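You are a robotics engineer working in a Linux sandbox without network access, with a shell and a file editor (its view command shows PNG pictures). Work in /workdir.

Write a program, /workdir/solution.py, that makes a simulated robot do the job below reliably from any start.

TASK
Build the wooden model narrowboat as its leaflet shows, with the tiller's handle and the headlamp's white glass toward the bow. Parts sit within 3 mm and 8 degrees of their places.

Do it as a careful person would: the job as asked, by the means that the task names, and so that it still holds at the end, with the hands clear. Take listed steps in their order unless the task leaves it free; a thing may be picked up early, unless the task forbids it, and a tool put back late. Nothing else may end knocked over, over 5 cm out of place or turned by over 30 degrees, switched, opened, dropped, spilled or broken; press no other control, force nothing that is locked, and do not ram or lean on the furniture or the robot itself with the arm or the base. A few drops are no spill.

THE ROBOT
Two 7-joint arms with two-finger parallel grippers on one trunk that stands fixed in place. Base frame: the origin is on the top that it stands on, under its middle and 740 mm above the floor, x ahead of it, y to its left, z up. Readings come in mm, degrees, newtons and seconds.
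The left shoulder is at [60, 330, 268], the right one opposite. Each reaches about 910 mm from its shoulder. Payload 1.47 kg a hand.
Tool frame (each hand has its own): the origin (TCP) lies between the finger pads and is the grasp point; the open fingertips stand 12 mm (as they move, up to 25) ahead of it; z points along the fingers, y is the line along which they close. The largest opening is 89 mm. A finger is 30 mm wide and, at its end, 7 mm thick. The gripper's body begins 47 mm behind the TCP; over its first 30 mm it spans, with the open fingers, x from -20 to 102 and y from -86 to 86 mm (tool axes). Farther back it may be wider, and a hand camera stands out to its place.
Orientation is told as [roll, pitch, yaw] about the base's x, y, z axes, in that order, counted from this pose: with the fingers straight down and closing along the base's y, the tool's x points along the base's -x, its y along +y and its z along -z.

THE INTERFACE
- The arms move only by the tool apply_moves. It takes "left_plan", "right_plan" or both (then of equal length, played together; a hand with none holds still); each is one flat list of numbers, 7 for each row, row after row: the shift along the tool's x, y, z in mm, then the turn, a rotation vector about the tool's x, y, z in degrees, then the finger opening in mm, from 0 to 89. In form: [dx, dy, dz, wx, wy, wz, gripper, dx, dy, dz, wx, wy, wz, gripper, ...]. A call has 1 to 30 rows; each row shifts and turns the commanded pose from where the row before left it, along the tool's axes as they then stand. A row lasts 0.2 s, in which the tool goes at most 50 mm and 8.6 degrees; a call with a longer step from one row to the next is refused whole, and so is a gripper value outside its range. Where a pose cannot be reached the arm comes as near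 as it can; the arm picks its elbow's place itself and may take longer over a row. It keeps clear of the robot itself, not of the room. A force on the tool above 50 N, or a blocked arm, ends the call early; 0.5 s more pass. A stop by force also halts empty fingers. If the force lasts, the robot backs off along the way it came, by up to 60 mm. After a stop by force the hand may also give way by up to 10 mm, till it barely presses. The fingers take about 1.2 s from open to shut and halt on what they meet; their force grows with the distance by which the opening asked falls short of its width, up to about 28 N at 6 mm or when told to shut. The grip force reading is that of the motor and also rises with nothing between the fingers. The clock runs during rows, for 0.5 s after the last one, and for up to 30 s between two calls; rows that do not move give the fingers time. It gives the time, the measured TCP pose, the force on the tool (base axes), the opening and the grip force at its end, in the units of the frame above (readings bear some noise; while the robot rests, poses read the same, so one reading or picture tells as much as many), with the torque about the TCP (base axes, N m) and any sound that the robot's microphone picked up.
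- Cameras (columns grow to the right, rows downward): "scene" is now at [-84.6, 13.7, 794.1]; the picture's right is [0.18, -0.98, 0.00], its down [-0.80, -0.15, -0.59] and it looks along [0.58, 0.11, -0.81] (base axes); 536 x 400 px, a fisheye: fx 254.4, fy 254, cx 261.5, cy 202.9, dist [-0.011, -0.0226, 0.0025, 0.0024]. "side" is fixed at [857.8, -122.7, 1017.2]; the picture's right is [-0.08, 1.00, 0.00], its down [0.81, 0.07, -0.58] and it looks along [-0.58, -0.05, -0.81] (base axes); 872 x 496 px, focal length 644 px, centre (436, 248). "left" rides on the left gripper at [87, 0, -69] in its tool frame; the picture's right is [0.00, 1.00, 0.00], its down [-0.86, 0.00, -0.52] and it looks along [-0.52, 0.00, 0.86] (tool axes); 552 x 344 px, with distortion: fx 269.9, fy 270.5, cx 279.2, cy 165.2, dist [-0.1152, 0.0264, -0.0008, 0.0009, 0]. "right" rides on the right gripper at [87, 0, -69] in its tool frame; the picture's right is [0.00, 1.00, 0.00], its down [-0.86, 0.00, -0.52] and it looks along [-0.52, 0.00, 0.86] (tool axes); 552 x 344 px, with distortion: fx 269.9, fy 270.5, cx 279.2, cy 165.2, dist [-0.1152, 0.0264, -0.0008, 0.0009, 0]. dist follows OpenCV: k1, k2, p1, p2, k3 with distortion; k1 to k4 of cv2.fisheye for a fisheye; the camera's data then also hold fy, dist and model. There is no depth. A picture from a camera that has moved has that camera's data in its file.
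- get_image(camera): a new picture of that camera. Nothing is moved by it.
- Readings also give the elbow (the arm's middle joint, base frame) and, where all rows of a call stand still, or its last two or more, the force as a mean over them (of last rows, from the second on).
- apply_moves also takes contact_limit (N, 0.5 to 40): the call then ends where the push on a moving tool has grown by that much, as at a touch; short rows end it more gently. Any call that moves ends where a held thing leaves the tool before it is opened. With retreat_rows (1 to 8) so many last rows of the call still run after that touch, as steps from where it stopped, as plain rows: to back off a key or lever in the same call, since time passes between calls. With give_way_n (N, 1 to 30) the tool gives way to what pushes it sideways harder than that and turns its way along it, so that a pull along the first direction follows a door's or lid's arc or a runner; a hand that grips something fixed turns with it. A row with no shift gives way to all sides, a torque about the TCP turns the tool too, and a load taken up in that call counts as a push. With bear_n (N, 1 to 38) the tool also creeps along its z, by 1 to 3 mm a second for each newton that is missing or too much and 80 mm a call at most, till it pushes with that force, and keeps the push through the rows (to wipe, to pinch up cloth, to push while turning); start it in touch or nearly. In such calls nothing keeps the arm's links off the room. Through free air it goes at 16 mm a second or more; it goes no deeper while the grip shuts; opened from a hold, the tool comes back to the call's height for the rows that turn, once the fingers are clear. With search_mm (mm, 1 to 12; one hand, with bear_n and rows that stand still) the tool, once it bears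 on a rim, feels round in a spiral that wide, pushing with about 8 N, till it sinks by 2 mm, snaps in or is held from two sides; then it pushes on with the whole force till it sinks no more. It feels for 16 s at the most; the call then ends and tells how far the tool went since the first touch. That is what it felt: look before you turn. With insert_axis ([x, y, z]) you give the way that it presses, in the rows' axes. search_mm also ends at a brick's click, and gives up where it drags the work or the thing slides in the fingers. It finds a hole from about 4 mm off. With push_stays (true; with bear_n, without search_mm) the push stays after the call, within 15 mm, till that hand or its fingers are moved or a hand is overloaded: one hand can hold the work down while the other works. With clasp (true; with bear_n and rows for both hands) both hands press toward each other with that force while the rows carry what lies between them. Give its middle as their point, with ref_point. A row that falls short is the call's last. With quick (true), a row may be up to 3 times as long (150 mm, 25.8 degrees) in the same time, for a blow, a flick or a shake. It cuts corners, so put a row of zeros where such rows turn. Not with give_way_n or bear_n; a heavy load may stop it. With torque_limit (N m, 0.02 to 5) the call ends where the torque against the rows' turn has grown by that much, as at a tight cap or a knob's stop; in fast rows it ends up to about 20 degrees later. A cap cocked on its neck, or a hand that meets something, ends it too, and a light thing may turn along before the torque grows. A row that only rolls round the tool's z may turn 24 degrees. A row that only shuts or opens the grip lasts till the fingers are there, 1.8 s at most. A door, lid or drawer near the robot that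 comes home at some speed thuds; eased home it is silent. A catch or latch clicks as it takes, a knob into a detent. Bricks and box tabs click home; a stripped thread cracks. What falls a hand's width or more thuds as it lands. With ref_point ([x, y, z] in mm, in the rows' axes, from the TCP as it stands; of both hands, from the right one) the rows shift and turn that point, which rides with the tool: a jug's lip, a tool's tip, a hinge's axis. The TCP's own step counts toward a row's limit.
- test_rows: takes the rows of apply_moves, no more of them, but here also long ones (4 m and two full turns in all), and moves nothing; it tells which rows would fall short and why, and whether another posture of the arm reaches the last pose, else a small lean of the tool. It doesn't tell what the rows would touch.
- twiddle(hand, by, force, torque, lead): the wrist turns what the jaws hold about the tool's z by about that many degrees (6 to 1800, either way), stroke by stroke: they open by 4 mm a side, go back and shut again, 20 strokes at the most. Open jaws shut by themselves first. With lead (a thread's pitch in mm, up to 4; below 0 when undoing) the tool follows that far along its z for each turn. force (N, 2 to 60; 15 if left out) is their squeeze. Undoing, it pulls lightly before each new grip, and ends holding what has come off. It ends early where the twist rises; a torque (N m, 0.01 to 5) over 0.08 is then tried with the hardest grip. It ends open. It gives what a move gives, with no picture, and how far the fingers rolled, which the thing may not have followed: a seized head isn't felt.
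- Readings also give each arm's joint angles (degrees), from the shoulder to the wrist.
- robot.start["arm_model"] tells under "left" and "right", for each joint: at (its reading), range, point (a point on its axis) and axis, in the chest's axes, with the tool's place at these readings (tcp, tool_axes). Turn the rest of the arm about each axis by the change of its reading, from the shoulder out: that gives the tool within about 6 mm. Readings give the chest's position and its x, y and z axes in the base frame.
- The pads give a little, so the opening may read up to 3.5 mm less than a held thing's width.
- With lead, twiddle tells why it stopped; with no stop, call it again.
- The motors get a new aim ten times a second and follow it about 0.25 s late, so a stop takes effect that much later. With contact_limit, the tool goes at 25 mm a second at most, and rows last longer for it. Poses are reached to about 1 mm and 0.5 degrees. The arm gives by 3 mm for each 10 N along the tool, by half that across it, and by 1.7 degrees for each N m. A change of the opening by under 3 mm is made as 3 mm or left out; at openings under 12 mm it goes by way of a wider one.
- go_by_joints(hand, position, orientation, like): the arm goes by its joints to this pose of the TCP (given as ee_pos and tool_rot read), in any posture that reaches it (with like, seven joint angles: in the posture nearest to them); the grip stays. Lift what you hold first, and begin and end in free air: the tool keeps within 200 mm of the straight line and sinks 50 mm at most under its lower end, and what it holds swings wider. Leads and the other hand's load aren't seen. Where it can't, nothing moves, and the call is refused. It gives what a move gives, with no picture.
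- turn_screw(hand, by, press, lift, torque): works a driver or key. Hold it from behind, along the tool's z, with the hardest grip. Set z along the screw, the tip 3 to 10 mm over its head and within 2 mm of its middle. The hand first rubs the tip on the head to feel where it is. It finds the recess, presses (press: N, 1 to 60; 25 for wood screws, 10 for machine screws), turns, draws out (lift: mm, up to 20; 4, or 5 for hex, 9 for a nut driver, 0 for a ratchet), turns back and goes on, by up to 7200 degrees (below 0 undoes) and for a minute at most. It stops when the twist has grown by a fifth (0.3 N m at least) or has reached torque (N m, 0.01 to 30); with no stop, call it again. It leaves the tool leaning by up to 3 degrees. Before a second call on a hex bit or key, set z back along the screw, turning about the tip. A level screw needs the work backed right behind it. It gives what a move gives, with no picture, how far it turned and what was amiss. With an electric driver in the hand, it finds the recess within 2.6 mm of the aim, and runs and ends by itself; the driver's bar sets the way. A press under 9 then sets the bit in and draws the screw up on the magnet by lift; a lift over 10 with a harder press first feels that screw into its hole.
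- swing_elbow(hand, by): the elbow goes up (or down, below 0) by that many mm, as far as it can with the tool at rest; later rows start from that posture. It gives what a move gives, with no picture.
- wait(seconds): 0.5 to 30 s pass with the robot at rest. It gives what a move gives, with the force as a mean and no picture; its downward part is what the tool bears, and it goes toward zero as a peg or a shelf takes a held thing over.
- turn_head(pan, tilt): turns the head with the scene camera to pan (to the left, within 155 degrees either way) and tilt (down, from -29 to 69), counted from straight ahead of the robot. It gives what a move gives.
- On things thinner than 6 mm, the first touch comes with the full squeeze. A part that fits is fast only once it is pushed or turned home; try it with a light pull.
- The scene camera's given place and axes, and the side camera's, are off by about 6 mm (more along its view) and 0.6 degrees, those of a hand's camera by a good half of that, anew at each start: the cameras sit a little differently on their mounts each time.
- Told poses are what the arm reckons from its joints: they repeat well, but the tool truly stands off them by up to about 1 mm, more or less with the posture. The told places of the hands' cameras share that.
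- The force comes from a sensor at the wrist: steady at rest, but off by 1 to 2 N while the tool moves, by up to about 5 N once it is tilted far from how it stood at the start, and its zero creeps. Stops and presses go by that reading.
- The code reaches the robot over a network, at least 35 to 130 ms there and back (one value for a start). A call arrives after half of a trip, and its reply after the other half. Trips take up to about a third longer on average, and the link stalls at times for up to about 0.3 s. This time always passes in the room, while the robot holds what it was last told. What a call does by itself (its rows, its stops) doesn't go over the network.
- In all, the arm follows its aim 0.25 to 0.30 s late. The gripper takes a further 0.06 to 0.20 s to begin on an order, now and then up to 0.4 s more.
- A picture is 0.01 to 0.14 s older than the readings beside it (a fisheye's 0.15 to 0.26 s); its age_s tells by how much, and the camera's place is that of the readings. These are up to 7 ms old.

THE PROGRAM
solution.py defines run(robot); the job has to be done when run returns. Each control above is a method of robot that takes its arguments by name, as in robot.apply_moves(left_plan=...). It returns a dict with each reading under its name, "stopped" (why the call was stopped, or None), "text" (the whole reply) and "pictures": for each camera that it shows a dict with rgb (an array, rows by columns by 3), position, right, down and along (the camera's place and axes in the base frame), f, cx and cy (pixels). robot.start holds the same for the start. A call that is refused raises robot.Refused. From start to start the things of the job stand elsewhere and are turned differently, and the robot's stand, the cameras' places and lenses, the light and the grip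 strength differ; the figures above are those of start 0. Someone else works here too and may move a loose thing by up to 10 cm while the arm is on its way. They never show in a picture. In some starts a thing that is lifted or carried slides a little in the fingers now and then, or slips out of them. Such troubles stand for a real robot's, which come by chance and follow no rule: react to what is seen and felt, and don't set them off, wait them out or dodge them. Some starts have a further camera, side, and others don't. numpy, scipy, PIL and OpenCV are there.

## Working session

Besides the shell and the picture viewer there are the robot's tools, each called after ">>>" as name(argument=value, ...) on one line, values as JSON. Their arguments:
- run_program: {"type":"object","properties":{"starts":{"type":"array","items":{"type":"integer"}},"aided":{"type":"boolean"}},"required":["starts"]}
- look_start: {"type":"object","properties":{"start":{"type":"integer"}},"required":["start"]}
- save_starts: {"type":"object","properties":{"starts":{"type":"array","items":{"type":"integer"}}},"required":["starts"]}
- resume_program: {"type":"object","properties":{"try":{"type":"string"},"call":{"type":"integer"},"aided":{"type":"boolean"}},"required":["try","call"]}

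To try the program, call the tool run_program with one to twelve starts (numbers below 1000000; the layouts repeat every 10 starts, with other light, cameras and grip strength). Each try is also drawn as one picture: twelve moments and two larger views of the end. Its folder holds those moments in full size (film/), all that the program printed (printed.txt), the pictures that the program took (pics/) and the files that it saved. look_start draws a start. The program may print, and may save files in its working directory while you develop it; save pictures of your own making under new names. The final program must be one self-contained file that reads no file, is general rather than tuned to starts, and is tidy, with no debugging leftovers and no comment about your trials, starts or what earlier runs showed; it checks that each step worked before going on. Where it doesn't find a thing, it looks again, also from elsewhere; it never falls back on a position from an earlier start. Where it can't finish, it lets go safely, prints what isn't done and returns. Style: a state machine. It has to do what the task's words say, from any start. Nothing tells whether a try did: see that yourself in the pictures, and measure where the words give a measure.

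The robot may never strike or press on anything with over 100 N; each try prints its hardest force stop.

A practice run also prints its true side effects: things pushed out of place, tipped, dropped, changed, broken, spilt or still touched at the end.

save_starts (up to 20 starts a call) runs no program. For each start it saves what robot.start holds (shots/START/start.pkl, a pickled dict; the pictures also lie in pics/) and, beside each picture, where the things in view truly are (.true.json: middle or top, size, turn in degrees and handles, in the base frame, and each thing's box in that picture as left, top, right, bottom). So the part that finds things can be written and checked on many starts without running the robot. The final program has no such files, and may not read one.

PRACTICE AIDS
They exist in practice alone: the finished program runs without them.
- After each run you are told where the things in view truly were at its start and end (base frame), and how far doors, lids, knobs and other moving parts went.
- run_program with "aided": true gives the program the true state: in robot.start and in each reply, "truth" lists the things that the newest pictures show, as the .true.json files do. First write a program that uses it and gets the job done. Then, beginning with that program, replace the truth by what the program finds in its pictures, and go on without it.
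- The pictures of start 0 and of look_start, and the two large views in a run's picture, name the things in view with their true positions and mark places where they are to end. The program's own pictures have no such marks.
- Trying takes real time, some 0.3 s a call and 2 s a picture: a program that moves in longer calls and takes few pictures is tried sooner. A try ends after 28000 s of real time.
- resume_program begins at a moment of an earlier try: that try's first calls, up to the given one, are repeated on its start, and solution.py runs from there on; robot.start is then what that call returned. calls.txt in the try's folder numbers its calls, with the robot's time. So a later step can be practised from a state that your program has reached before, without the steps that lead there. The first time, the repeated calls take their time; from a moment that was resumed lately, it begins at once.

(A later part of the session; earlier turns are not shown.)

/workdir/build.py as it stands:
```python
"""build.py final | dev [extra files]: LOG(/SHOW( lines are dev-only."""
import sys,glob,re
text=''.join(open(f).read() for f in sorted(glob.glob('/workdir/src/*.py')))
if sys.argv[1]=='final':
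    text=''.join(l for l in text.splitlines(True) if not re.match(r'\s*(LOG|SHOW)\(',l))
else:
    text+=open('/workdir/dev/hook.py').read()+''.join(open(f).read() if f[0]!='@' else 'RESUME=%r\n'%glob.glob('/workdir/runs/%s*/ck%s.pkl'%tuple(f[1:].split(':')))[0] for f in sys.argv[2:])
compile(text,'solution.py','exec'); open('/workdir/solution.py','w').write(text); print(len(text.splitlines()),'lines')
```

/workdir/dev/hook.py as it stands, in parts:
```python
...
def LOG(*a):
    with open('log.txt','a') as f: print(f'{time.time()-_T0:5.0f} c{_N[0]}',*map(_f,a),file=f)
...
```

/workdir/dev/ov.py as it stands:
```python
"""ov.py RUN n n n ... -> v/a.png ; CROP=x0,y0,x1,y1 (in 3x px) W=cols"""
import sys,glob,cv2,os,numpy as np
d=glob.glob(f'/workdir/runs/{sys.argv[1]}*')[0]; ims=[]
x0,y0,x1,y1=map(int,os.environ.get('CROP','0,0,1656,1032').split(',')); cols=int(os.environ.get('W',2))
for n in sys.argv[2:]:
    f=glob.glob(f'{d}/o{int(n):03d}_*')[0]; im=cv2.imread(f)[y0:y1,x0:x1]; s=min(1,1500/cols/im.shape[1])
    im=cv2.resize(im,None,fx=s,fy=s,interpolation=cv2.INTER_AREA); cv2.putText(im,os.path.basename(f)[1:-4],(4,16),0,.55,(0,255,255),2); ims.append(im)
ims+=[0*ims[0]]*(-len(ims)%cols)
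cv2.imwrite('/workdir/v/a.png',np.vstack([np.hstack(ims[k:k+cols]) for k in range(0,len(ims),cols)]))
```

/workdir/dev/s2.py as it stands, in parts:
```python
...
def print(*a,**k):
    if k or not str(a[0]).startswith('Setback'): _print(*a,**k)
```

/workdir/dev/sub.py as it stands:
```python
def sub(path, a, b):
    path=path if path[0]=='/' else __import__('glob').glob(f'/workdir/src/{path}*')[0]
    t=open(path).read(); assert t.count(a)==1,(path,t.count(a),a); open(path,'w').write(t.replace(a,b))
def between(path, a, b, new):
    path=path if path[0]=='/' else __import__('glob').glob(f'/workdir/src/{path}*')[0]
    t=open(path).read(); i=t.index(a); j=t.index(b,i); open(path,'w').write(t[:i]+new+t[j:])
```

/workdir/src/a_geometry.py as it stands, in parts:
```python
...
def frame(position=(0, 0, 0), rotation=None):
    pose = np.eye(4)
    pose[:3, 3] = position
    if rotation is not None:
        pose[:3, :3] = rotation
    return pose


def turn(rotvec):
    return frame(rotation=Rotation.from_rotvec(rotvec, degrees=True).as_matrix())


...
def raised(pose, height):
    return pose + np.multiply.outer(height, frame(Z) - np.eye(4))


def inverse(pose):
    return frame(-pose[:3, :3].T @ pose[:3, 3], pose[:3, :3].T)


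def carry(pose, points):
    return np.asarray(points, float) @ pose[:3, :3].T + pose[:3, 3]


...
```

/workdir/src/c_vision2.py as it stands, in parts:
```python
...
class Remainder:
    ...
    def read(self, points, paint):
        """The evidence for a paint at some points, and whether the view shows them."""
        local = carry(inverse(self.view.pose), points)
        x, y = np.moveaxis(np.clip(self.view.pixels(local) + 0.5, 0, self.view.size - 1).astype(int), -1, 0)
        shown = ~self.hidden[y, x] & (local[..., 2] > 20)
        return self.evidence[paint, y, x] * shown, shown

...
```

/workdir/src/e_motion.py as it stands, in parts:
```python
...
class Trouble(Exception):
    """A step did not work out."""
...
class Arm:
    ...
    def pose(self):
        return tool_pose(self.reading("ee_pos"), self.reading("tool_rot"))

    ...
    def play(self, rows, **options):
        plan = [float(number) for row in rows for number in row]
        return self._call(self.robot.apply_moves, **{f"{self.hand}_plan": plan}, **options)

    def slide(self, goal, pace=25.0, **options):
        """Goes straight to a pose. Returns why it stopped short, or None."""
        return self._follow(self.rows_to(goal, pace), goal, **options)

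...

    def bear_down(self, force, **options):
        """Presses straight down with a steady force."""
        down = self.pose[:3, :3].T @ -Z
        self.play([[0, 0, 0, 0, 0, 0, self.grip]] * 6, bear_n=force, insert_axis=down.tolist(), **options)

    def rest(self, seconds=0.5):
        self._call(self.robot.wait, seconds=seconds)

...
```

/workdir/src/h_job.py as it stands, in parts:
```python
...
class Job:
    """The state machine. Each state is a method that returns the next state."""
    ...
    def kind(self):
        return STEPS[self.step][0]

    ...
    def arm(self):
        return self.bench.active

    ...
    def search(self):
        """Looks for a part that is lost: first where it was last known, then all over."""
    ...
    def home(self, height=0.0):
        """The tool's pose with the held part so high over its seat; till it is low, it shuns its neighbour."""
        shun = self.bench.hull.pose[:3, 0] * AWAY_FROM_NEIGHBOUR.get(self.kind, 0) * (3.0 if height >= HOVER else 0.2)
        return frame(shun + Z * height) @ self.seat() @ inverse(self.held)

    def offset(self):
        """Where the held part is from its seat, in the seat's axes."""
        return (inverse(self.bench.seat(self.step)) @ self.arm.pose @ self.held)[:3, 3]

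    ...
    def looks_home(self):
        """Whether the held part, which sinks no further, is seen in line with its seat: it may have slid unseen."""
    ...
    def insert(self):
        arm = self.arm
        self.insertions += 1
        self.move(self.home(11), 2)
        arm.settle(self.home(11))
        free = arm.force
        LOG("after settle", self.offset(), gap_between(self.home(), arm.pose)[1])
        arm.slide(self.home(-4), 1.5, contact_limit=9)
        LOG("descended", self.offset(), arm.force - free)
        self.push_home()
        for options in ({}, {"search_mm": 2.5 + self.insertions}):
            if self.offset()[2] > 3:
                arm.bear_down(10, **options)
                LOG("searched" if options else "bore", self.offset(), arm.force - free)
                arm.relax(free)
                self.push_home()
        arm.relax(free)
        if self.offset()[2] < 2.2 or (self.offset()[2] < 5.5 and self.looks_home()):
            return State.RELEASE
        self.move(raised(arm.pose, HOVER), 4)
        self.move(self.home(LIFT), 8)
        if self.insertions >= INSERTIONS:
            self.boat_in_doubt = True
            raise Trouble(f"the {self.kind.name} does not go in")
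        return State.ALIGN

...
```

```bash
cd /workdir; grep -E "descended|pushed|bore|searched|went since|== INSERT|looks" runs/045_start282/log.txt | grep -B4 -A2 searched | cut -c7-170; for s in 286 289; do grep -B7 -A22 "not seen between" runs/045_start$s/log.txt | grep -E "plan|sight|inspect|touched" | cut -c7-130; done
```

```text
c276 pushed [0.54 -0.60 6.80]
c277 bore [0.54 -0.65 6.70] [-3.60 -3.80 8.50]
c279 pushed [0.64 -0.95 5.70]
c280   text right joints allow a turn about the tool's z of: [260.0, -170.0] / the right tool went since the first touch: [-9.9, -7.1, -1.0]
c280 searched [7.40 -10.23 -1.24] [7.90 0.90 6.30]
c371 == INSERT roof t=720
c373 descended [0.60 0.28 -0.31] [0.00 0.10 0.60]
c403 plan vent@[477.20 -459.10 12.20]t1m0.82 right 40.95 seat 20 0.00 0.11
c409 sight 0.95 [477.01 -459.74 11.96] (0.98 0.63)
c413 sight 0.00 [477.02 -459.74 11.99] (0.04 0.18)
c432 inspect [425.34 -522.07 12.00] vent 3 vent@[424.10 -521.30 12.80]t178m0.85
c432 plan vent@[424.10 -521.30 12.80]t178m0.85 right 1102.91 detour 20 60.00 15.00
c438 sight 0.93 [423.36 -521.50 12.08] (1.10 0.85)
c442 sight 0.85 [423.42 -520.76 13.16] (1.32 0.93)
c524 plan vent@[383.60 -477.80 11.40]t1m0.92 right 47.33 seat 20 0.00 0.03
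c537 sight 0.98 [383.68 -477.73 11.35] (0.15 0.29)
c541 sight 0.00 [383.75 -477.71 11.47] (0.14 0.21)
c558 inspect [418.47 -504.35 12.00] vent 3 vent@[419.20 -506.00 11.40]t180m0.92
c558 plan vent@[419.20 -506.00 11.40]t180m0.92 right 1105.41 detour 20 60.00 15.00
c565 sight 0.98 [418.67 -505.95 11.78] (0.78 0.54)
c569 sight 0.70 [418.60 -506.05 11.87] (0.15 0.62)
```

```bash
cd /workdir && cp -r src dev/src_v3 && python - <<'EOF'
exec(open('/workdir/dev/sub.py').read())
between('e_motion','''    def bear_down(''','''    def rest(self, seconds''','''    def bear_down(self, force, wiggle=0.0, **options):
        """Presses straight down with a steady force, and meanwhile goes round a circle of radius `wiggle`."""
        axes, circle = self.pose[:3, :3], [carry(turn(Z * angle), X * wiggle) for angle in range(0, 361, 30)]
        steps = np.diff([0 * X] * 3 + circle + [0 * X] * 2, axis=0) @ axes
        self.play([[*step, 0, 0, 0, self.grip] for step in steps], bear_n=force, insert_axis=(-Z @ axes).tolist(),
                  **options)

''')
sub('h_job','''for options in ({}, {"search_mm": 2.5 + self.insertions}):''','''for options in ({"wiggle": 1.5}, {"search_mm": 2.5 + self.insertions}):''')
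sub('h_job','''"searched" if options else "bore"''','''"searched" if "search_mm" in options else "bore"''')
EOF
ls runs/045_start282/ck27*; awk '{c=substr($2,2)+0} c<=280' runs/045_start282/log.txt | grep -c REFUSED; grep -E "descended|pushed|bore|== INSERT" runs/045_start282/log.txt | grep -E "c27" | cut -c1-80
cat > dev/s6.py <<'EOF'
def STOP(job,state):
    job.__dict__.setdefault('n0',len(job.bench.seated)); return time.time()-_T0>4500 or len(job.bench.seated)>job.n0
_push=Job.push_home; _n=[0]
def _skip(self):
    _n[0]+=1
    if _n[0]>1: _push(self)
Job.push_home=_skip
EOF
```

```text
runs/045_start282/ck272.pkl
0
  810 c272 == INSERT green cabin t=549
  812 c275 descended [0.33 -0.40 7.10] [-0.20 -0.50 1.60]
  813 c276 pushed [0.54 -0.60 6.80]
  815 c277 bore [0.54 -0.65 6.70] [-3.60 -3.80 8.50]
  816 c279 pushed [0.64 -0.95 5.70]
```

```bash
cd /workdir && python build.py dev dev/s6.py @045_start282:272
```

```text
2877 lines
```

>>> resume_program(try="045_start282", call=272)

```text
start 282: the program ran to its end; ended at 562 s after 9 calls; force stops 0; side effects: none; picture: runs/046_start282/film.png
truly, at the start (base frame, mm): model hull middle [264.0, -89.0, 26.0], turned -91.0 degrees; red cabin middle [445.0, 209.0, 21.0], turned -177.0 degrees; blue cabin middle [117.0, -11.0, 17.0], turned -24.0 degrees; green cabin middle [212.0, 222.0, 21.0], turned -92.0 degrees; cabin roof middle [376.0, -31.0, 21.0], turned -86.0 degrees; model chimney middle [104.0, -197.0, 7.0], turned -145.0 degrees; model water can middle [345.0, -296.0, 10.0], turned -167.0 degrees; mushroom vent middle [159.0, -467.0, 12.0], turned -51.0 degrees; mushroom vent middle [174.0, -398.0, 12.0], turned 112.0 degrees; model life ring middle [420.0,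 -318.0, 5.0], turned -89.0 degrees; model tiller middle [265.0, -587.0, 6.0], turned 173.0 degrees; bow board middle [255.0, -503.0, 32.0], turned -90.0 degrees; model headlamp middle [123.0, -568.0, 18.0], turned 8.0 degrees; model boat leaflet middle [543.0, -50.0, 133.0], turned -91.0 degrees; roof rest middle [376.0, -31.0, 6.0], turned -86.0 degrees
truly, at the end (base frame, mm): model hull middle [264.0, -89.0, 26.0], turned -91.0 degrees; red cabin middle [265.0, 16.0, 63.0], turned 89.0 degrees; blue cabin middle [265.0, -45.0, 59.0], turned -91.0 degrees; green cabin middle [264.0, -131.0, 63.0], turned -91.0 degrees; cabin roof middle [376.0, -31.0, 21.0], turned -86.0 degrees; model chimney middle [104.0, -197.0, 7.0], turned -145.0 degrees; model water can middle [345.0, -296.0, 10.0], turned -167.0 degrees; mushroom vent middle [159.0, -467.0, 12.0], turned -51.0 degrees; mushroom vent middle [174.0, -398.0, 12.0], turned 112.0 degrees; model life ring middle [420.0, -318.0, 5.0], turned -89.0 degrees; model tiller middle [265.0, -587.0, 6.0], turned 173.0 degrees; bow board middle [255.0, -503.0, 32.0], turned -90.0 degrees; model headlamp middle [123.0, -568.0, 18.0], turned 8.0 degrees; roof rest middle [376.0, -31.0, 6.0], turned -86.0 degrees; model boat leaflet middle [543.0, -50.0, 133.0], turned -91.0 degrees; peg board middle [290.0, -425.0, 8.0], turned -90.0 degrees
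```

```bash
cd /workdir && grep -E "settle|descended|pushed|bore|searched|went since|check |REFUSED|TROUBLE" runs/046_start282/log.txt | cut -c1-200
```

```text
  161 c274 after settle [-0.11 0.33 11.10] 0.42
  162 c275 descended [0.69 -0.74 6.80] [-0.50 -0.10 1.60]
  165 c276 bore [1.46 -0.91 -0.10] [-5.10 -5.10 7.70]
  169 c281 check [0.58 0.23 -0.02] (0.66 0.29)
```

```bash
cd /workdir && cat > dev/s8.py <<'EOF'
def STOP(job,state):
    job.__dict__.setdefault('n0',len(job.bench.seated)); return time.time()-_T0>4500 or len(job.bench.seated)>job.n0
_home=Job.home
def _off(self,height=0.0): return frame(np.array([2.0,1.8,0])*(height in (11,-4)))@_home(self,height)
Job.home=_off
EOF
grep "== INSERT" runs/045_start282/log.txt | cut -c7-40 | tr '\n' ';'; grep -c REFUSED runs/045_start282/log.txt
```

```text
c206 == INSERT red cabin t=448;c238 == INSERT blue cabin t=498;c272 == INSERT green cabin t=549;c371 == INSERT roof t=720;c486 == INSERT chimney t=921;c545 == INSERT water can t=1018;c583 == INSERT vent t=1087;c616 == INSERT vent t=1162;c646 == INSERT life ring t=1214;c716 == INSERT tiller t=1333;c757 == INSERT bow board t=1398;c798 == INSERT headlamp t=1463;0
```

```bash
cd /workdir && sed -i 's/len(job.bench.seated)>job.n0/len(job.bench.seated)>=12/' dev/s8.py && python build.py dev dev/s8.py @045_start282:486
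```

```text
2875 lines
```

>>> resume_program(try="045_start282", call=486)

```text
start 282: the program ran to its end; ended at 2603 s after 932 calls; force stops 0; side effects: model chimney on the floor; picture: runs/047_start282/film.png
truly, at the start (base frame, mm): model hull middle [264.0, -89.0, 26.0], turned -91.0 degrees; red cabin middle [445.0, 209.0, 21.0], turned -177.0 degrees; blue cabin middle [117.0, -11.0, 17.0], turned -24.0 degrees; green cabin middle [212.0, 222.0, 21.0], turned -92.0 degrees; cabin roof middle [376.0, -31.0, 21.0], turned -86.0 degrees; model chimney middle [104.0, -197.0, 7.0], turned -145.0 degrees; model water can middle [345.0, -296.0, 10.0], turned -167.0 degrees; mushroom vent middle [159.0, -467.0, 12.0], turned -51.0 degrees; mushroom vent middle [174.0, -398.0, 12.0], turned 112.0 degrees; model life ring middle [420.0, -318.0, 5.0], turned -89.0 degrees; model tiller middle [265.0, -587.0, 6.0], turned 173.0 degrees; bow board middle [255.0, -503.0, 32.0], turned -90.0 degrees; model headlamp middle [123.0, -568.0, 18.0], turned 8.0 degrees; model boat leaflet middle [543.0, -50.0, 133.0], turned -91.0 degrees; roof rest middle [376.0, -31.0, 6.0], turned -86.0 degrees
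truly, at the end (base frame, mm): model hull middle [255.0, -95.0, 26.0], turned -91.0 degrees; red cabin middle [257.0, 11.0, 63.0], turned 89.0 degrees; blue cabin middle [257.0, -50.0, 59.0], turned -91.0 degrees; green cabin middle [255.0, -136.0, 63.0], turned -91.0 degrees; cabin roof middle [256.0, -74.0, 85.0], turned -91.0 degrees; model chimney middle [-931.0, -60.0, -733.0], turned -32.0 degrees; model water can middle [257.0, -19.0, 93.0], turned 51.0 degrees; mushroom vent middle [257.0, -59.0, 88.0], turned 84.0 degrees; mushroom vent middle [254.0, -176.0, 88.0], turned 178.0 degrees; model life ring middle [255.0, -101.0, 89.0], turned -37.0 degrees; model tiller middle [258.0, 67.0, 63.0], turned -91.0 degrees; bow board middle [254.0, -220.0, 58.0], turned 89.0 degrees; model headlamp middle [253.0, -257.0, 51.0], turned -91.0 degrees
Not done: chimney
```

```bash
cd /workdir && grep -E "== INSERT|descended|pushed|bore|searched|looks home|check |REFUSED|TROUBLE" runs/047_start282/log.txt | cut -c7-100 | sed -E 's/(\.[0-9])[0-9]\b/\1/g; s/\] \[.*//' | tr '\n' ';' | sed 's/c[0-9]* == INSERT/\n/g'
```

```text
 chimney t=921;c489 descended [-1.8 1.6 -3.9;c1030 check [-272.0 75.1 -72.4] (300.7 88.8);
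 water can t=2006;c1065 descended [-1.7 2.2 6.7;c1066 pushed [-1.7 2.3 6.7];c1067 bore [-0.8 2.4 6.6;c1069 pushed [-1.6 2.4 6.8];c1070 searched [-0.7 0.9 -0.6;c1074 check [0.6 -0.2 -1.1] (1.2 2.5);
 vent t=2092;c1116 descended [-1.2 2.6 7.2;c1117 pushed [-1.6 2.4 7.2];c1118 bore [-3.1 2.8 7.3;c1120 searched [-1.4 0.0 0.2;c1124 check [-0.3 0.3 -0.1] (0.5 0.3);
 vent t=2157;c1152 descended [-2.2 2.1 8.5;c1153 bore [-2.9 2.7 8.3;c1155 searched [-1.2 -0.2 1.4;c1156 pushed [-0.9 -0.1 0.9];c1160 check [-0.1 -0.1 -0.0] (0.3 0.7);
 life ring t=2212;c1187 descended [-1.7 1.8 8.6;c1188 bore [-0.9 1.5 6.8;c1190 pushed [-1.1 1.1 7.0];c1191 searched [-0.8 0.2 -0.4;c1195 check [-0.7 0.0 0.0] (0.7 1.1);c1223 check [496.8 254.9 -35.6] (539.0 94.8);
 tiller t=2345;c1266 descended [0.2 2.4 2.3;c1267 pushed [0.2 2.3 2.2];c1269 looks home [0.1 2.4 2.2] 4.6 0.6;
 tiller t=2362;c1280 descended [-2.4 2.1 11.5;c1281 bore [-1.5 3.2 11.3;c1283 searched [0.5 2.8 2.7;c1284 pushed [0.5 3.5 2.2];c1300 check [-0.0 0.2 0.6] (0.6 1.1);
 bow board t=2462;c1340 descended [-2.1 1.1 6.7;c1341 pushed [-2.1 1.1 6.6];c1342 bore [-1.7 0.5 3.6;c1344 pushed [-1.9 0.4 -0.4];c1348 check [-0.1 0.4 -1.4] (1.5 0.4);
 headlamp t=2530;c1385 descended [-2.3 2.4 8.5;c1386 bore [-3.1 3.2 7.6;c1388 searched [-0.9 0.2 -1.5;c1392 check [1.1 0.3 -1.3] (1.5 2.0);
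```

```bash
cd /workdir && awk '{c=substr($2,2)+0} c>=486&&c<=505' runs/047_start282/log.txt | cut -c7-150 | head -24; grep "plan chimney" runs/045_start282/log.txt | cut -c7-120; python - <<'EOF'
import re,glob,collections,numpy as np
D=collections.defaultdict(list)
for f in sorted(glob.glob('/workdir/runs/03[3-9]*/log.txt')+glob.glob('/workdir/runs/04[245]*/log.txt')):
    L=open(f).read().splitlines(); kind=None
    for i,l in enumerate(L):
        if m:=re.search(r'== INSERT (.*) t=',l): kind=m[1]
        if m:=re.search(r'(c\d+) descended \[(.*?)\] \[(.*?)\]',l):
            D[kind].append((float(m[2].split()[2]),float(m[3].split()[2]),'stopped' in L[i-1],f.split('/')[3][:12],m[1]))
for k,v in D.items():
    print(k,len(v),'high',sum(z>3 for z,*_ in v),'low:',[(z,f,r,c) for z,f,s,r,c in sorted(v) if not s and (z<-2.2 or f<2.5)][:5])
EOF
```

```text
c486 == INSERT chimney t=921
c488 after settle [-2.31 1.61 10.25] 0.14
c489 descended [-1.88 1.63 -3.95] [0.00 0.10 -0.20]
c489 == RELEASE chimney t=929
c491 == CHECK chimney t=933
c493 boat 0.70 142 <254.83 -97.14 0.50 | 0.01 0.05 -91.16>
c493   shown o001
c493 examine chimney 1 0.00 (2.34 1.63)
c493   shown o002
c504 boat 0.80 1904 <254.58 -95.59 0.87 | -0.16 0.06 -91.18>
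c504   shown o003
c504 examine chimney 3 0.04 (3.11 4.83)
c504   shown o004
c504 == CHOOSE chimney t=951
c504 == SEARCH chimney t=951
c377 plan chimney@[104.70 -197.70 8.60]t88m0.80 left 121.87 detour 13.60 15.00 15.00
c411 plan chimney@[344.80 254.50 9.80]t86m0.00 left 59.80 seat 13.60 0.00 90.05
c460 plan chimney@[152.60 102.80 8.40]t89m0.79 right 73.56 seat 13.60 15.00 75.01
red cabin 68 high 7 low: []
blue cabin 68 high 12 low: []
green cabin 69 high 10 low: []
roof 66 high 13 low: []
chimney 65 high 4 low: [(-2.98, 4.4, '033_start221', 'c388'), (-2.65, 4.0, '038_start240', 'c418'), (-2.43, 5.1, '042_start266', 'c359')]
water can 65 high 0 low: [(-2.56, 3.4, '042_start260', 'c444')]
vent 130 high 23 low: []
life ring 65 high 3 low: []
tiller 79 high 15 low: [(-4.18, 0.8, '037_start238', 'c771'), (-3.72, 1.7, '033_start226', 'c572'), (-2.85, 1.6, '037_start237', 'c609'), (-2.85, 2.6, '045_start289', 'c757'), (-2.31, 4.4, '044_start276', 'c656')]
bow board 69 high 16 low: []
headlamp 70 high 11 low: []
```

```bash
cd /workdir && for x in 037_start238:771 033_start226:572 037_start237:609 045_start289:757; do r=${x%:*}; c=${x#*:}; echo "-- $x"; awk -v a=$c '{c=substr($2,2)+0} c>=a-12&&c<=a+30' runs/$r/log.txt | grep -E "held|descended|check |examine|TROUBLE|inspect|true-held" | cut -c7-110 | head -7; done; awk '{c=substr($2,2)+0} c>=476&&c<=492' runs/045_start282/log.txt | grep -E "held|shut|descended|check " | cut -c7-110;  CROP=400,150,1300,1000 W=4 python dev/ov.py 047_start282 2 4
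```

```text
-- 037_start238:771
c764   true-held [-0.70 0.61 -0.73] tool [-0.25 -0.62 0.98] tilt 0 0.57 yaw -90.00 -89.65
c764 held 0.02 [2.25 -0.55 4.00] [-0.07 0.94 -0.01] slid
c768   true-held [-0.67 0.13 3.43] tool [-2.29 -0.16 -2.63] tilt 0 0.30 yaw -89.00 -89.05
c768 held 0.03 [0.06 0.20 0.03] [-0.05 0.40 0.11] 
c771 descended [0.09 0.26 -4.18] [0.60 -0.70 0.80]
c775 examine tiller 1 0.73 (3.85 2.23)
c775 check [-0.91 -0.94 -0.08] (1.93 1.86)
-- 033_start226:572
c565   true-held [-2.32 0.77 -1.31] tool [-1.35 -0.78 2.30] tilt 0 0.54 yaw -89.00 -89.40
c565 held 0.01 [2.55 0.24 3.73] [-0.05 -0.66 0.03] slid
c569   true-held [-2.45 0.18 2.88] tool [-3.54 -0.19 -1.30] tilt 0 0.06 yaw -90.00 -89.80
c569 held 0.00 [0.05 0.02 0.04] [0.04 0.57 0.03] 
c572 descended [-0.64 0.95 -3.72] [2.20 0.10 1.70]
c576 examine tiller 1 0.23 (0.79 2.27)
c589 examine tiller 3 0.63 (5.68 0.92)
-- 037_start237:609
c602   true-held [-1.89 0.65 0.14] tool [-1.74 -0.53 0.83] tilt 0 0.38 yaw -93.00 -93.60
c602 held 0.01 [2.54 0.07 3.93] [-0.04 0.69 0.09] slid
c606   true-held [-1.85 0.37 4.49] tool [-3.85 -0.26 -2.98] tilt 0 0.35 yaw -93.00 -93.61
c606 held 0.02 [0.03 0.03 0.02] [0.05 0.30 -0.00] 
c609 descended [0.07 1.51 -2.85] [3.50 1.60 1.60]
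c614 examine tiller 1 0.67 (3.76 1.14)
c614 check [-0.77 -0.82 -0.12] (1.45 1.41)
-- 045_start289:757
c750 held 0.02 [2.37 0.12 4.03] [-0.01 0.60 0.20] slid
c754 held 0.04 [0.03 0.04 0.02] [-0.04 0.32 0.06] 
c757 descended [0.71 1.26 -2.85] [2.60 -1.00 2.60]
c762 examine tiller 1 0.32 (0.97 4.27)
c776 examine tiller 3 0.62 (4.97 0.48)
c776 check [-0.07 -0.23 0.48] (0.73 0.96)
c482 held 0.45 [-0.22 -0.32 -0.23] [0.05 -0.47 0.18] 
c486 held 0.39 [-0.24 -0.28 -0.25] [0.12 -0.55 0.40] 
c489 descended [-0.14 -0.42 -0.94] [-0.10 -0.40 0.70]
```

```bash
cd /workdir && python - <<'EOF'
exec(open('/workdir/dev/sub.py').read())
sub('h_job','''        arm.slide(self.home(-4), 1.5, contact_limit=9)
        LOG("descended", self.offset(), arm.force - free)
''','''        if not any(arm.slide(self.home(-depth), 1.5, contact_limit=9) or (arm.force - free)[2] > 2.5
                   for depth in (4, 7, 10)):
            raise Trouble(f"the {self.kind.name} met no resistance, and must have turned in the fingers")
        LOG("descended", self.offset(), arm.force - free)
''')
sub('h_job','''        if self.offset()[2] < 2.2 or (self.offset()[2] < 5.5 and self.looks_home()):
''','''        if self.offset()[2] < 2.2 or (self.offset()[2] < 5.5 and self.looks_home()):
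            self.held = inverse(arm.pose) @ raised(arm.pose @ self.held, max(0, -self.offset()[2]))
''')
EOF
cat > dev/s8.py <<'EOF'
def STOP(job,state):
    job.__dict__.setdefault('n0',len(job.bench.seated)); return time.time()-_T0>1500 or len(job.bench.seated)>job.n0
_home=Job.home
def _off(self,height=0.0): return frame(np.array([2.0,1.8,0])*(height in (11,-4,-7,-10))*(self.mishaps<=M0[0]))@_home(self,height)
Job.home=_off
M0=[1]
EOF
python build.py dev dev/s8.py @045_start282:486
```

```text
2879 lines
```

>>> resume_program(try="045_start282", call=486)

```text
start 282: the program ran to its end; ended at 2044 s after 597 calls; force stops 0; side effects: model chimney on the floor; picture: runs/048_start282/film.png
truly, at the start (base frame, mm): model hull middle [264.0, -89.0, 26.0], turned -91.0 degrees; red cabin middle [445.0, 209.0, 21.0], turned -177.0 degrees; blue cabin middle [117.0, -11.0, 17.0], turned -24.0 degrees; green cabin middle [212.0, 222.0, 21.0], turned -92.0 degrees; cabin roof middle [376.0, -31.0, 21.0], turned -86.0 degrees; model chimney middle [104.0, -197.0, 7.0], turned -145.0 degrees; model water can middle [345.0, -296.0, 10.0], turned -167.0 degrees; mushroom vent middle [159.0, -467.0, 12.0], turned -51.0 degrees; mushroom vent middle [174.0, -398.0, 12.0], turned 112.0 degrees; model life ring middle [420.0, -318.0, 5.0], turned -89.0 degrees; model tiller middle [265.0, -587.0, 6.0], turned 173.0 degrees; bow board middle [255.0, -503.0, 32.0], turned -90.0 degrees; model headlamp middle [123.0, -568.0, 18.0], turned 8.0 degrees; model boat leaflet middle [543.0, -50.0, 133.0], turned -91.0 degrees; roof rest middle [376.0, -31.0, 6.0], turned -86.0 degrees
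truly, at the end (base frame, mm): model hull middle [255.0, -95.0, 26.0], turned -91.0 degrees; red cabin middle [257.0, 10.0, 63.0], turned 89.0 degrees; blue cabin middle [257.0, -51.0, 59.0], turned -91.0 degrees; green cabin middle [254.0, -136.0, 63.0], turned -91.0 degrees; cabin roof middle [256.0, -75.0, 85.0], turned -91.0 degrees; model chimney middle [-931.0, -60.0, -733.0], turned -32.0 degrees; model water can middle [257.0, -19.0, 93.0], turned 50.0 degrees; mushroom vent middle [159.0, -467.0, 12.0], turned -51.0 degrees; mushroom vent middle [174.0, -398.0, 12.0], turned 112.0 degrees; model life ring middle [420.0, -318.0, 5.0], turned -89.0 degrees; model tiller middle [265.0, -587.0, 6.0], turned 173.0 degrees; bow board middle [255.0, -503.0, 32.0], turned -90.0 degrees; model headlamp middle [123.0, -568.0, 18.0], turned 8.0 degrees; roof rest middle [376.0, -31.0, 6.0], turned -86.0 degrees; model boat leaflet middle [543.0, -50.0, 133.0], turned -91.0 degrees
```

```bash
cd /workdir && grep -E "== (INSERT|SET_DOWN)|plan |inspect|held|descended|pushed|bore|searched|looks home|check |REFUSED|TROUBLE" runs/048_start282/log.txt | cut -c7-110 | head -30
```

```text
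c486 == INSERT chimney t=921
c490 descended [-2.20 1.64 -5.85] [-0.10 -0.40 2.70]
c527 inspect [368.14 -97.34 12.00] chimney 3 None
c567 inspect [629.27 -457.45 12.00] chimney 0 None
c567 inspect [675.32 -491.73 12.00] chimney 0 None
c634 inspect [426.20 457.31 12.00] chimney 3 None
c651 inspect [589.46 -324.92 12.00] chimney 3 None
c651 inspect [638.42 -502.72 12.00] chimney 0 None
c651 inspect [634.59 -463.29 12.00] chimney 0 None
c651 inspect [660.71 -393.02 12.00] chimney 0 None
c651 inspect [678.91 -177.00 12.00] chimney 0 None
c705 inspect [344.22 -285.61 12.00] water can 3 water can@[344.80 -295.60 10.60]t92m0.60
c723 inspect [173.23 -398.36 12.00] vent 3 vent@[174.30 -398.20 11.90]t3m0.87
c732 inspect [155.80 -464.16 12.00] vent 3 vent@[158.90 -466.90 12.00]t2m0.85
c743 inspect [254.23 -499.55 28.53] bow board 3 bow board@[255.10 -503.10 32.40]t0m0.76
c755 inspect [417.60 -313.05 12.00] life ring 3 life ring@[419.90 -318.20 5.40]t0m0.76
c768 inspect [276.83 -581.11 12.00] tiller 3 tiller@[265.40 -586.70 7.00]t90m0.82
c779 inspect [116.72 -564.35 12.00] headlamp 3 headlamp@[124.30 -567.60 19.00]t0m0.78
c792 inspect [366.87 -96.89 12.00] chimney 3 None
c805 inspect [592.56 -422.94 12.00] chimney 3 None
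c805 inspect [623.69 -451.81 12.00] chimney 0 None
c869 inspect [592.06 -511.65 12.00] chimney 3 None
c882 inspect [593.03 -418.82 12.00] chimney 3 None
c882 inspect [636.39 -381.14 12.00] chimney 0 None
c933 inspect [380.40 -97.52 12.00] chimney 3 None
c947 inspect [267.18 -313.42 12.00] chimney 3 None
c961 inspect [370.03 58.61 12.00] chimney 3 None
c975 inspect [460.38 161.78 12.00] chimney 3 None
c985 inspect [183.96 455.82 12.00] chimney 3 None
c1005 inspect [590.96 -508.64 12.00] chimney 3 None
```

```bash
cd /workdir; ls; ls src dev; wc -l src/*; grep -n "def insert" -A95 src/h_job.py
```

```text
build.py
dev
pics
runs
sheet.py
shots
solution.py
src
start0
v
dev:
cal.pkl
cal0.py
col1.py
col2.py
d1.py
d2.py
d3.py
d4.py
env.py
env2.py
env3.py
final_v1.py
final_v2.py
find1.py
find2.py
find3.py
fing1.py
fing2.py
h1.py
h2.py
h3.py
h4.py
h5.py
h6.py
held.pkl
hook.py
k1.py
k2.py
k3.py
k4.py
k5.py
k6.py
kin0.py
leaf1.py
lg.sh
lg2.sh
lg3.sh
lib0.py
lying.pkl
m1.py
m2.py
meas1.py
meas2.py
o1.py
offL0.npy
offL0b.npy
offR4.npy
ov.py
p1.py
p2.py
p3.py
p4.py
p5.py
p6.py
p7.py
pfit.py
pp.sh
prof.py
q1.py
q10.py
q2.py
q3.py
q4.py
q5.py
q6.py
q7.py
q8.py
q9.py
r1.py
rp.py
s1.py
s2.py
s3.py
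s4.py
s5.py
s6.py
s7.py
s8.py
src_021
src_v2
src_v3
sub.py
t1.py
t2.py
t3.py
t4.py
t5.py
t6.py
t7.py
t8.py
v1.py
v2.py
v3.py
vis0.py

src:
a_geometry.py
b_kit.py
c_vision.py
c_vision2.py
d_body.py
e_motion.py
f_bench.py
g_grasp.py
h_job.py
   236 src/a_geometry.py
   245 src/b_kit.py
   219 src/c_vision.py
   346 src/c_vision2.py
   154 src/d_body.py
   338 src/e_motion.py
   312 src/f_bench.py
   418 src/g_grasp.py
   532 src/h_job.py
  2800 total
412:    def insert(self):
413-        arm = self.arm
414-        self.insertions += 1
415-        self.move(self.home(11), 2)
416-        arm.settle(self.home(11))
417-        free = arm.force
418-        LOG("after settle", self.offset(), gap_between(self.home(), arm.pose)[1])
419-        if not any(arm.slide(self.home(-depth), 1.5, contact_limit=9) or (arm.force - free)[2] > 2.5
420-                   for depth in (4, 7, 10)):
421-            raise Trouble(f"the {self.kind.name} met no resistance, and must have turned in the fingers")
422-        LOG("descended", self.offset(), arm.force - free)
423-        self.push_home()
424-        for options in ({"wiggle": 1.5}, {"search_mm": 2.5 + self.insertions}):
425-            if self.offset()[2] > 3:
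426-                arm.bear_down(10, **options)
427-                LOG("searched" if "search_mm" in options else "bore", self.offset(), arm.force - free)
428-                arm.relax(free)
429-                self.push_home()
430-        arm.relax(free)
431-        if self.offset()[2] < 2.2 or (self.offset()[2] < 5.5 and self.looks_home()):
432-            self.held = inverse(arm.pose) @ raised(arm.pose @ self.held, max(0, -self.offset()[2]))
433-            return State.RELEASE
434-        self.move(raised(arm.pose, HOVER), 4)
435-        self.move(self.home(LIFT), 8)
436-        if self.insertions >= INSERTIONS:
437-            self.boat_in_doubt = True
438-            raise Trouble(f"the {self.kind.name} does not go in")
439-        return State.ALIGN
440-
441-    def set_down(self):
442-        self.views = []
443-        self.watch()
444-        centre, target, part = self.kind.shape.centre, self.destination.pose, self.arm.pose @ self.held
445-        part = nudge(part, np.r_[0, 0, 0, rotvec_of(swing(part[:3, :3] @ target[2, :3], Z))], centre)
446-        tool = frame(carry(target, centre) - carry(part, centre)) @ part @ inverse(self.held)
447-        if not self.arm.slide(raised(tool, HOVER), 5, contact_limit=6):
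448-            self.arm.slide(raised(tool, -5), 2, contact_limit=3.5)
449-        return State.RELEASE
450-
451-    def let_go(self):
452-        self.arm.set_grip(loosened(self.arm.opening))
453-        self.note(self.arm.pose @ self.held)
454-        self.held, self.arm.load = None, ()
455-
456-    def release(self):
457-        self.let_go()
458-        self.move(frame(self.destination.way * STAND_OFF) @ self.arm.aim, 8)
459-        return State.CHECK
460-
461-    def check(self):
462-        """Looks at the part that was let go; at one that should be in its seat and seems not to be, from all round."""
463-        bench, due = self.bench, self.bench.in_seat(self.step, self.thing.pose, 5)
464-        steady = due or (not self.returns and np.linalg.norm(off_rest(self.kind, self.thing.pose)) < 9)
465-        pose = bench.examine(self.thing, [bench.snap(self.arm)] if steady else [], STEPS[self.step][2] if due else None)
466-        if due and (pose is None or not bench.in_seat(self.step, pose)):
467-            pose = bench.examine(self.thing, list(bench.circle(self.thing.centre, 200, 3)), STEPS[self.step][2])
468-            self.boat_in_doubt = pose is not None and not bench.in_seat(self.step, pose)  # it may have gone along
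469-        if pose is None:
470-            self.forget()
471-        else:
472-            self.note(pose)
473-            LOG("check", carry(inverse(bench.seat(self.step)), pose[:3, 3]), difference(self.kind, pose, bench.seat(self.step)))
474-        return State.CHOOSE
475-
476-    # -- setbacks and the end
477-
478-    def recover(self):
479-        """Gets the hand free and empty after a setback: a held part goes back to where it was taken."""
480-        arm = self.arm
481-        if self.held is not None:
482-            arm.rest(1.5)
483-            if arm.opening > 4 and self.returns < 2:
484-                self.returns += 1
485-                self.lift(self.clear_height())
486-                return State.CARRY
487-        self.free_hand()
488-        if self.thing:
489-            self.forget()
490-        return State.CHOOSE
491-
492-    def clear_height(self):
493-        """How high the tool is when lifted over the nearer end of the plan."""
494-        tools = map(self.over, (self.course.take, self.course.leave))
495-        return min(tools, key=lambda tool: gap_between(tool, self.arm.pose)[0])[2, 3]
496-
497-    def free_hand(self):
498-        """Lowers what the hand holds onto whatever is under it, opens, and draws back from anything near."""
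499-        arm = self.arm
500-        if self.held is not None:
501-            if arm.opening > 4:
502-                arm.slide(raised(arm.pose, -carry(arm.pose, arm.load)[:, 2].min() - 3), 5, contact_limit=4)
503-            self.let_go()
504-        elif arm.grip == 0:
505-            arm.set_grip(max(self.course.take.opening, loosened(arm.opening)))
506-        if (arm.margins(arm.joints, self.bench.obstacles(), arm.outline)[0, 1:] < (15, 50)).any():
507-            arm.slide(frame(unit(Z - 2 * arm.pose[:3, 2]) * STAND_OFF) @ arm.pose, 10)
```

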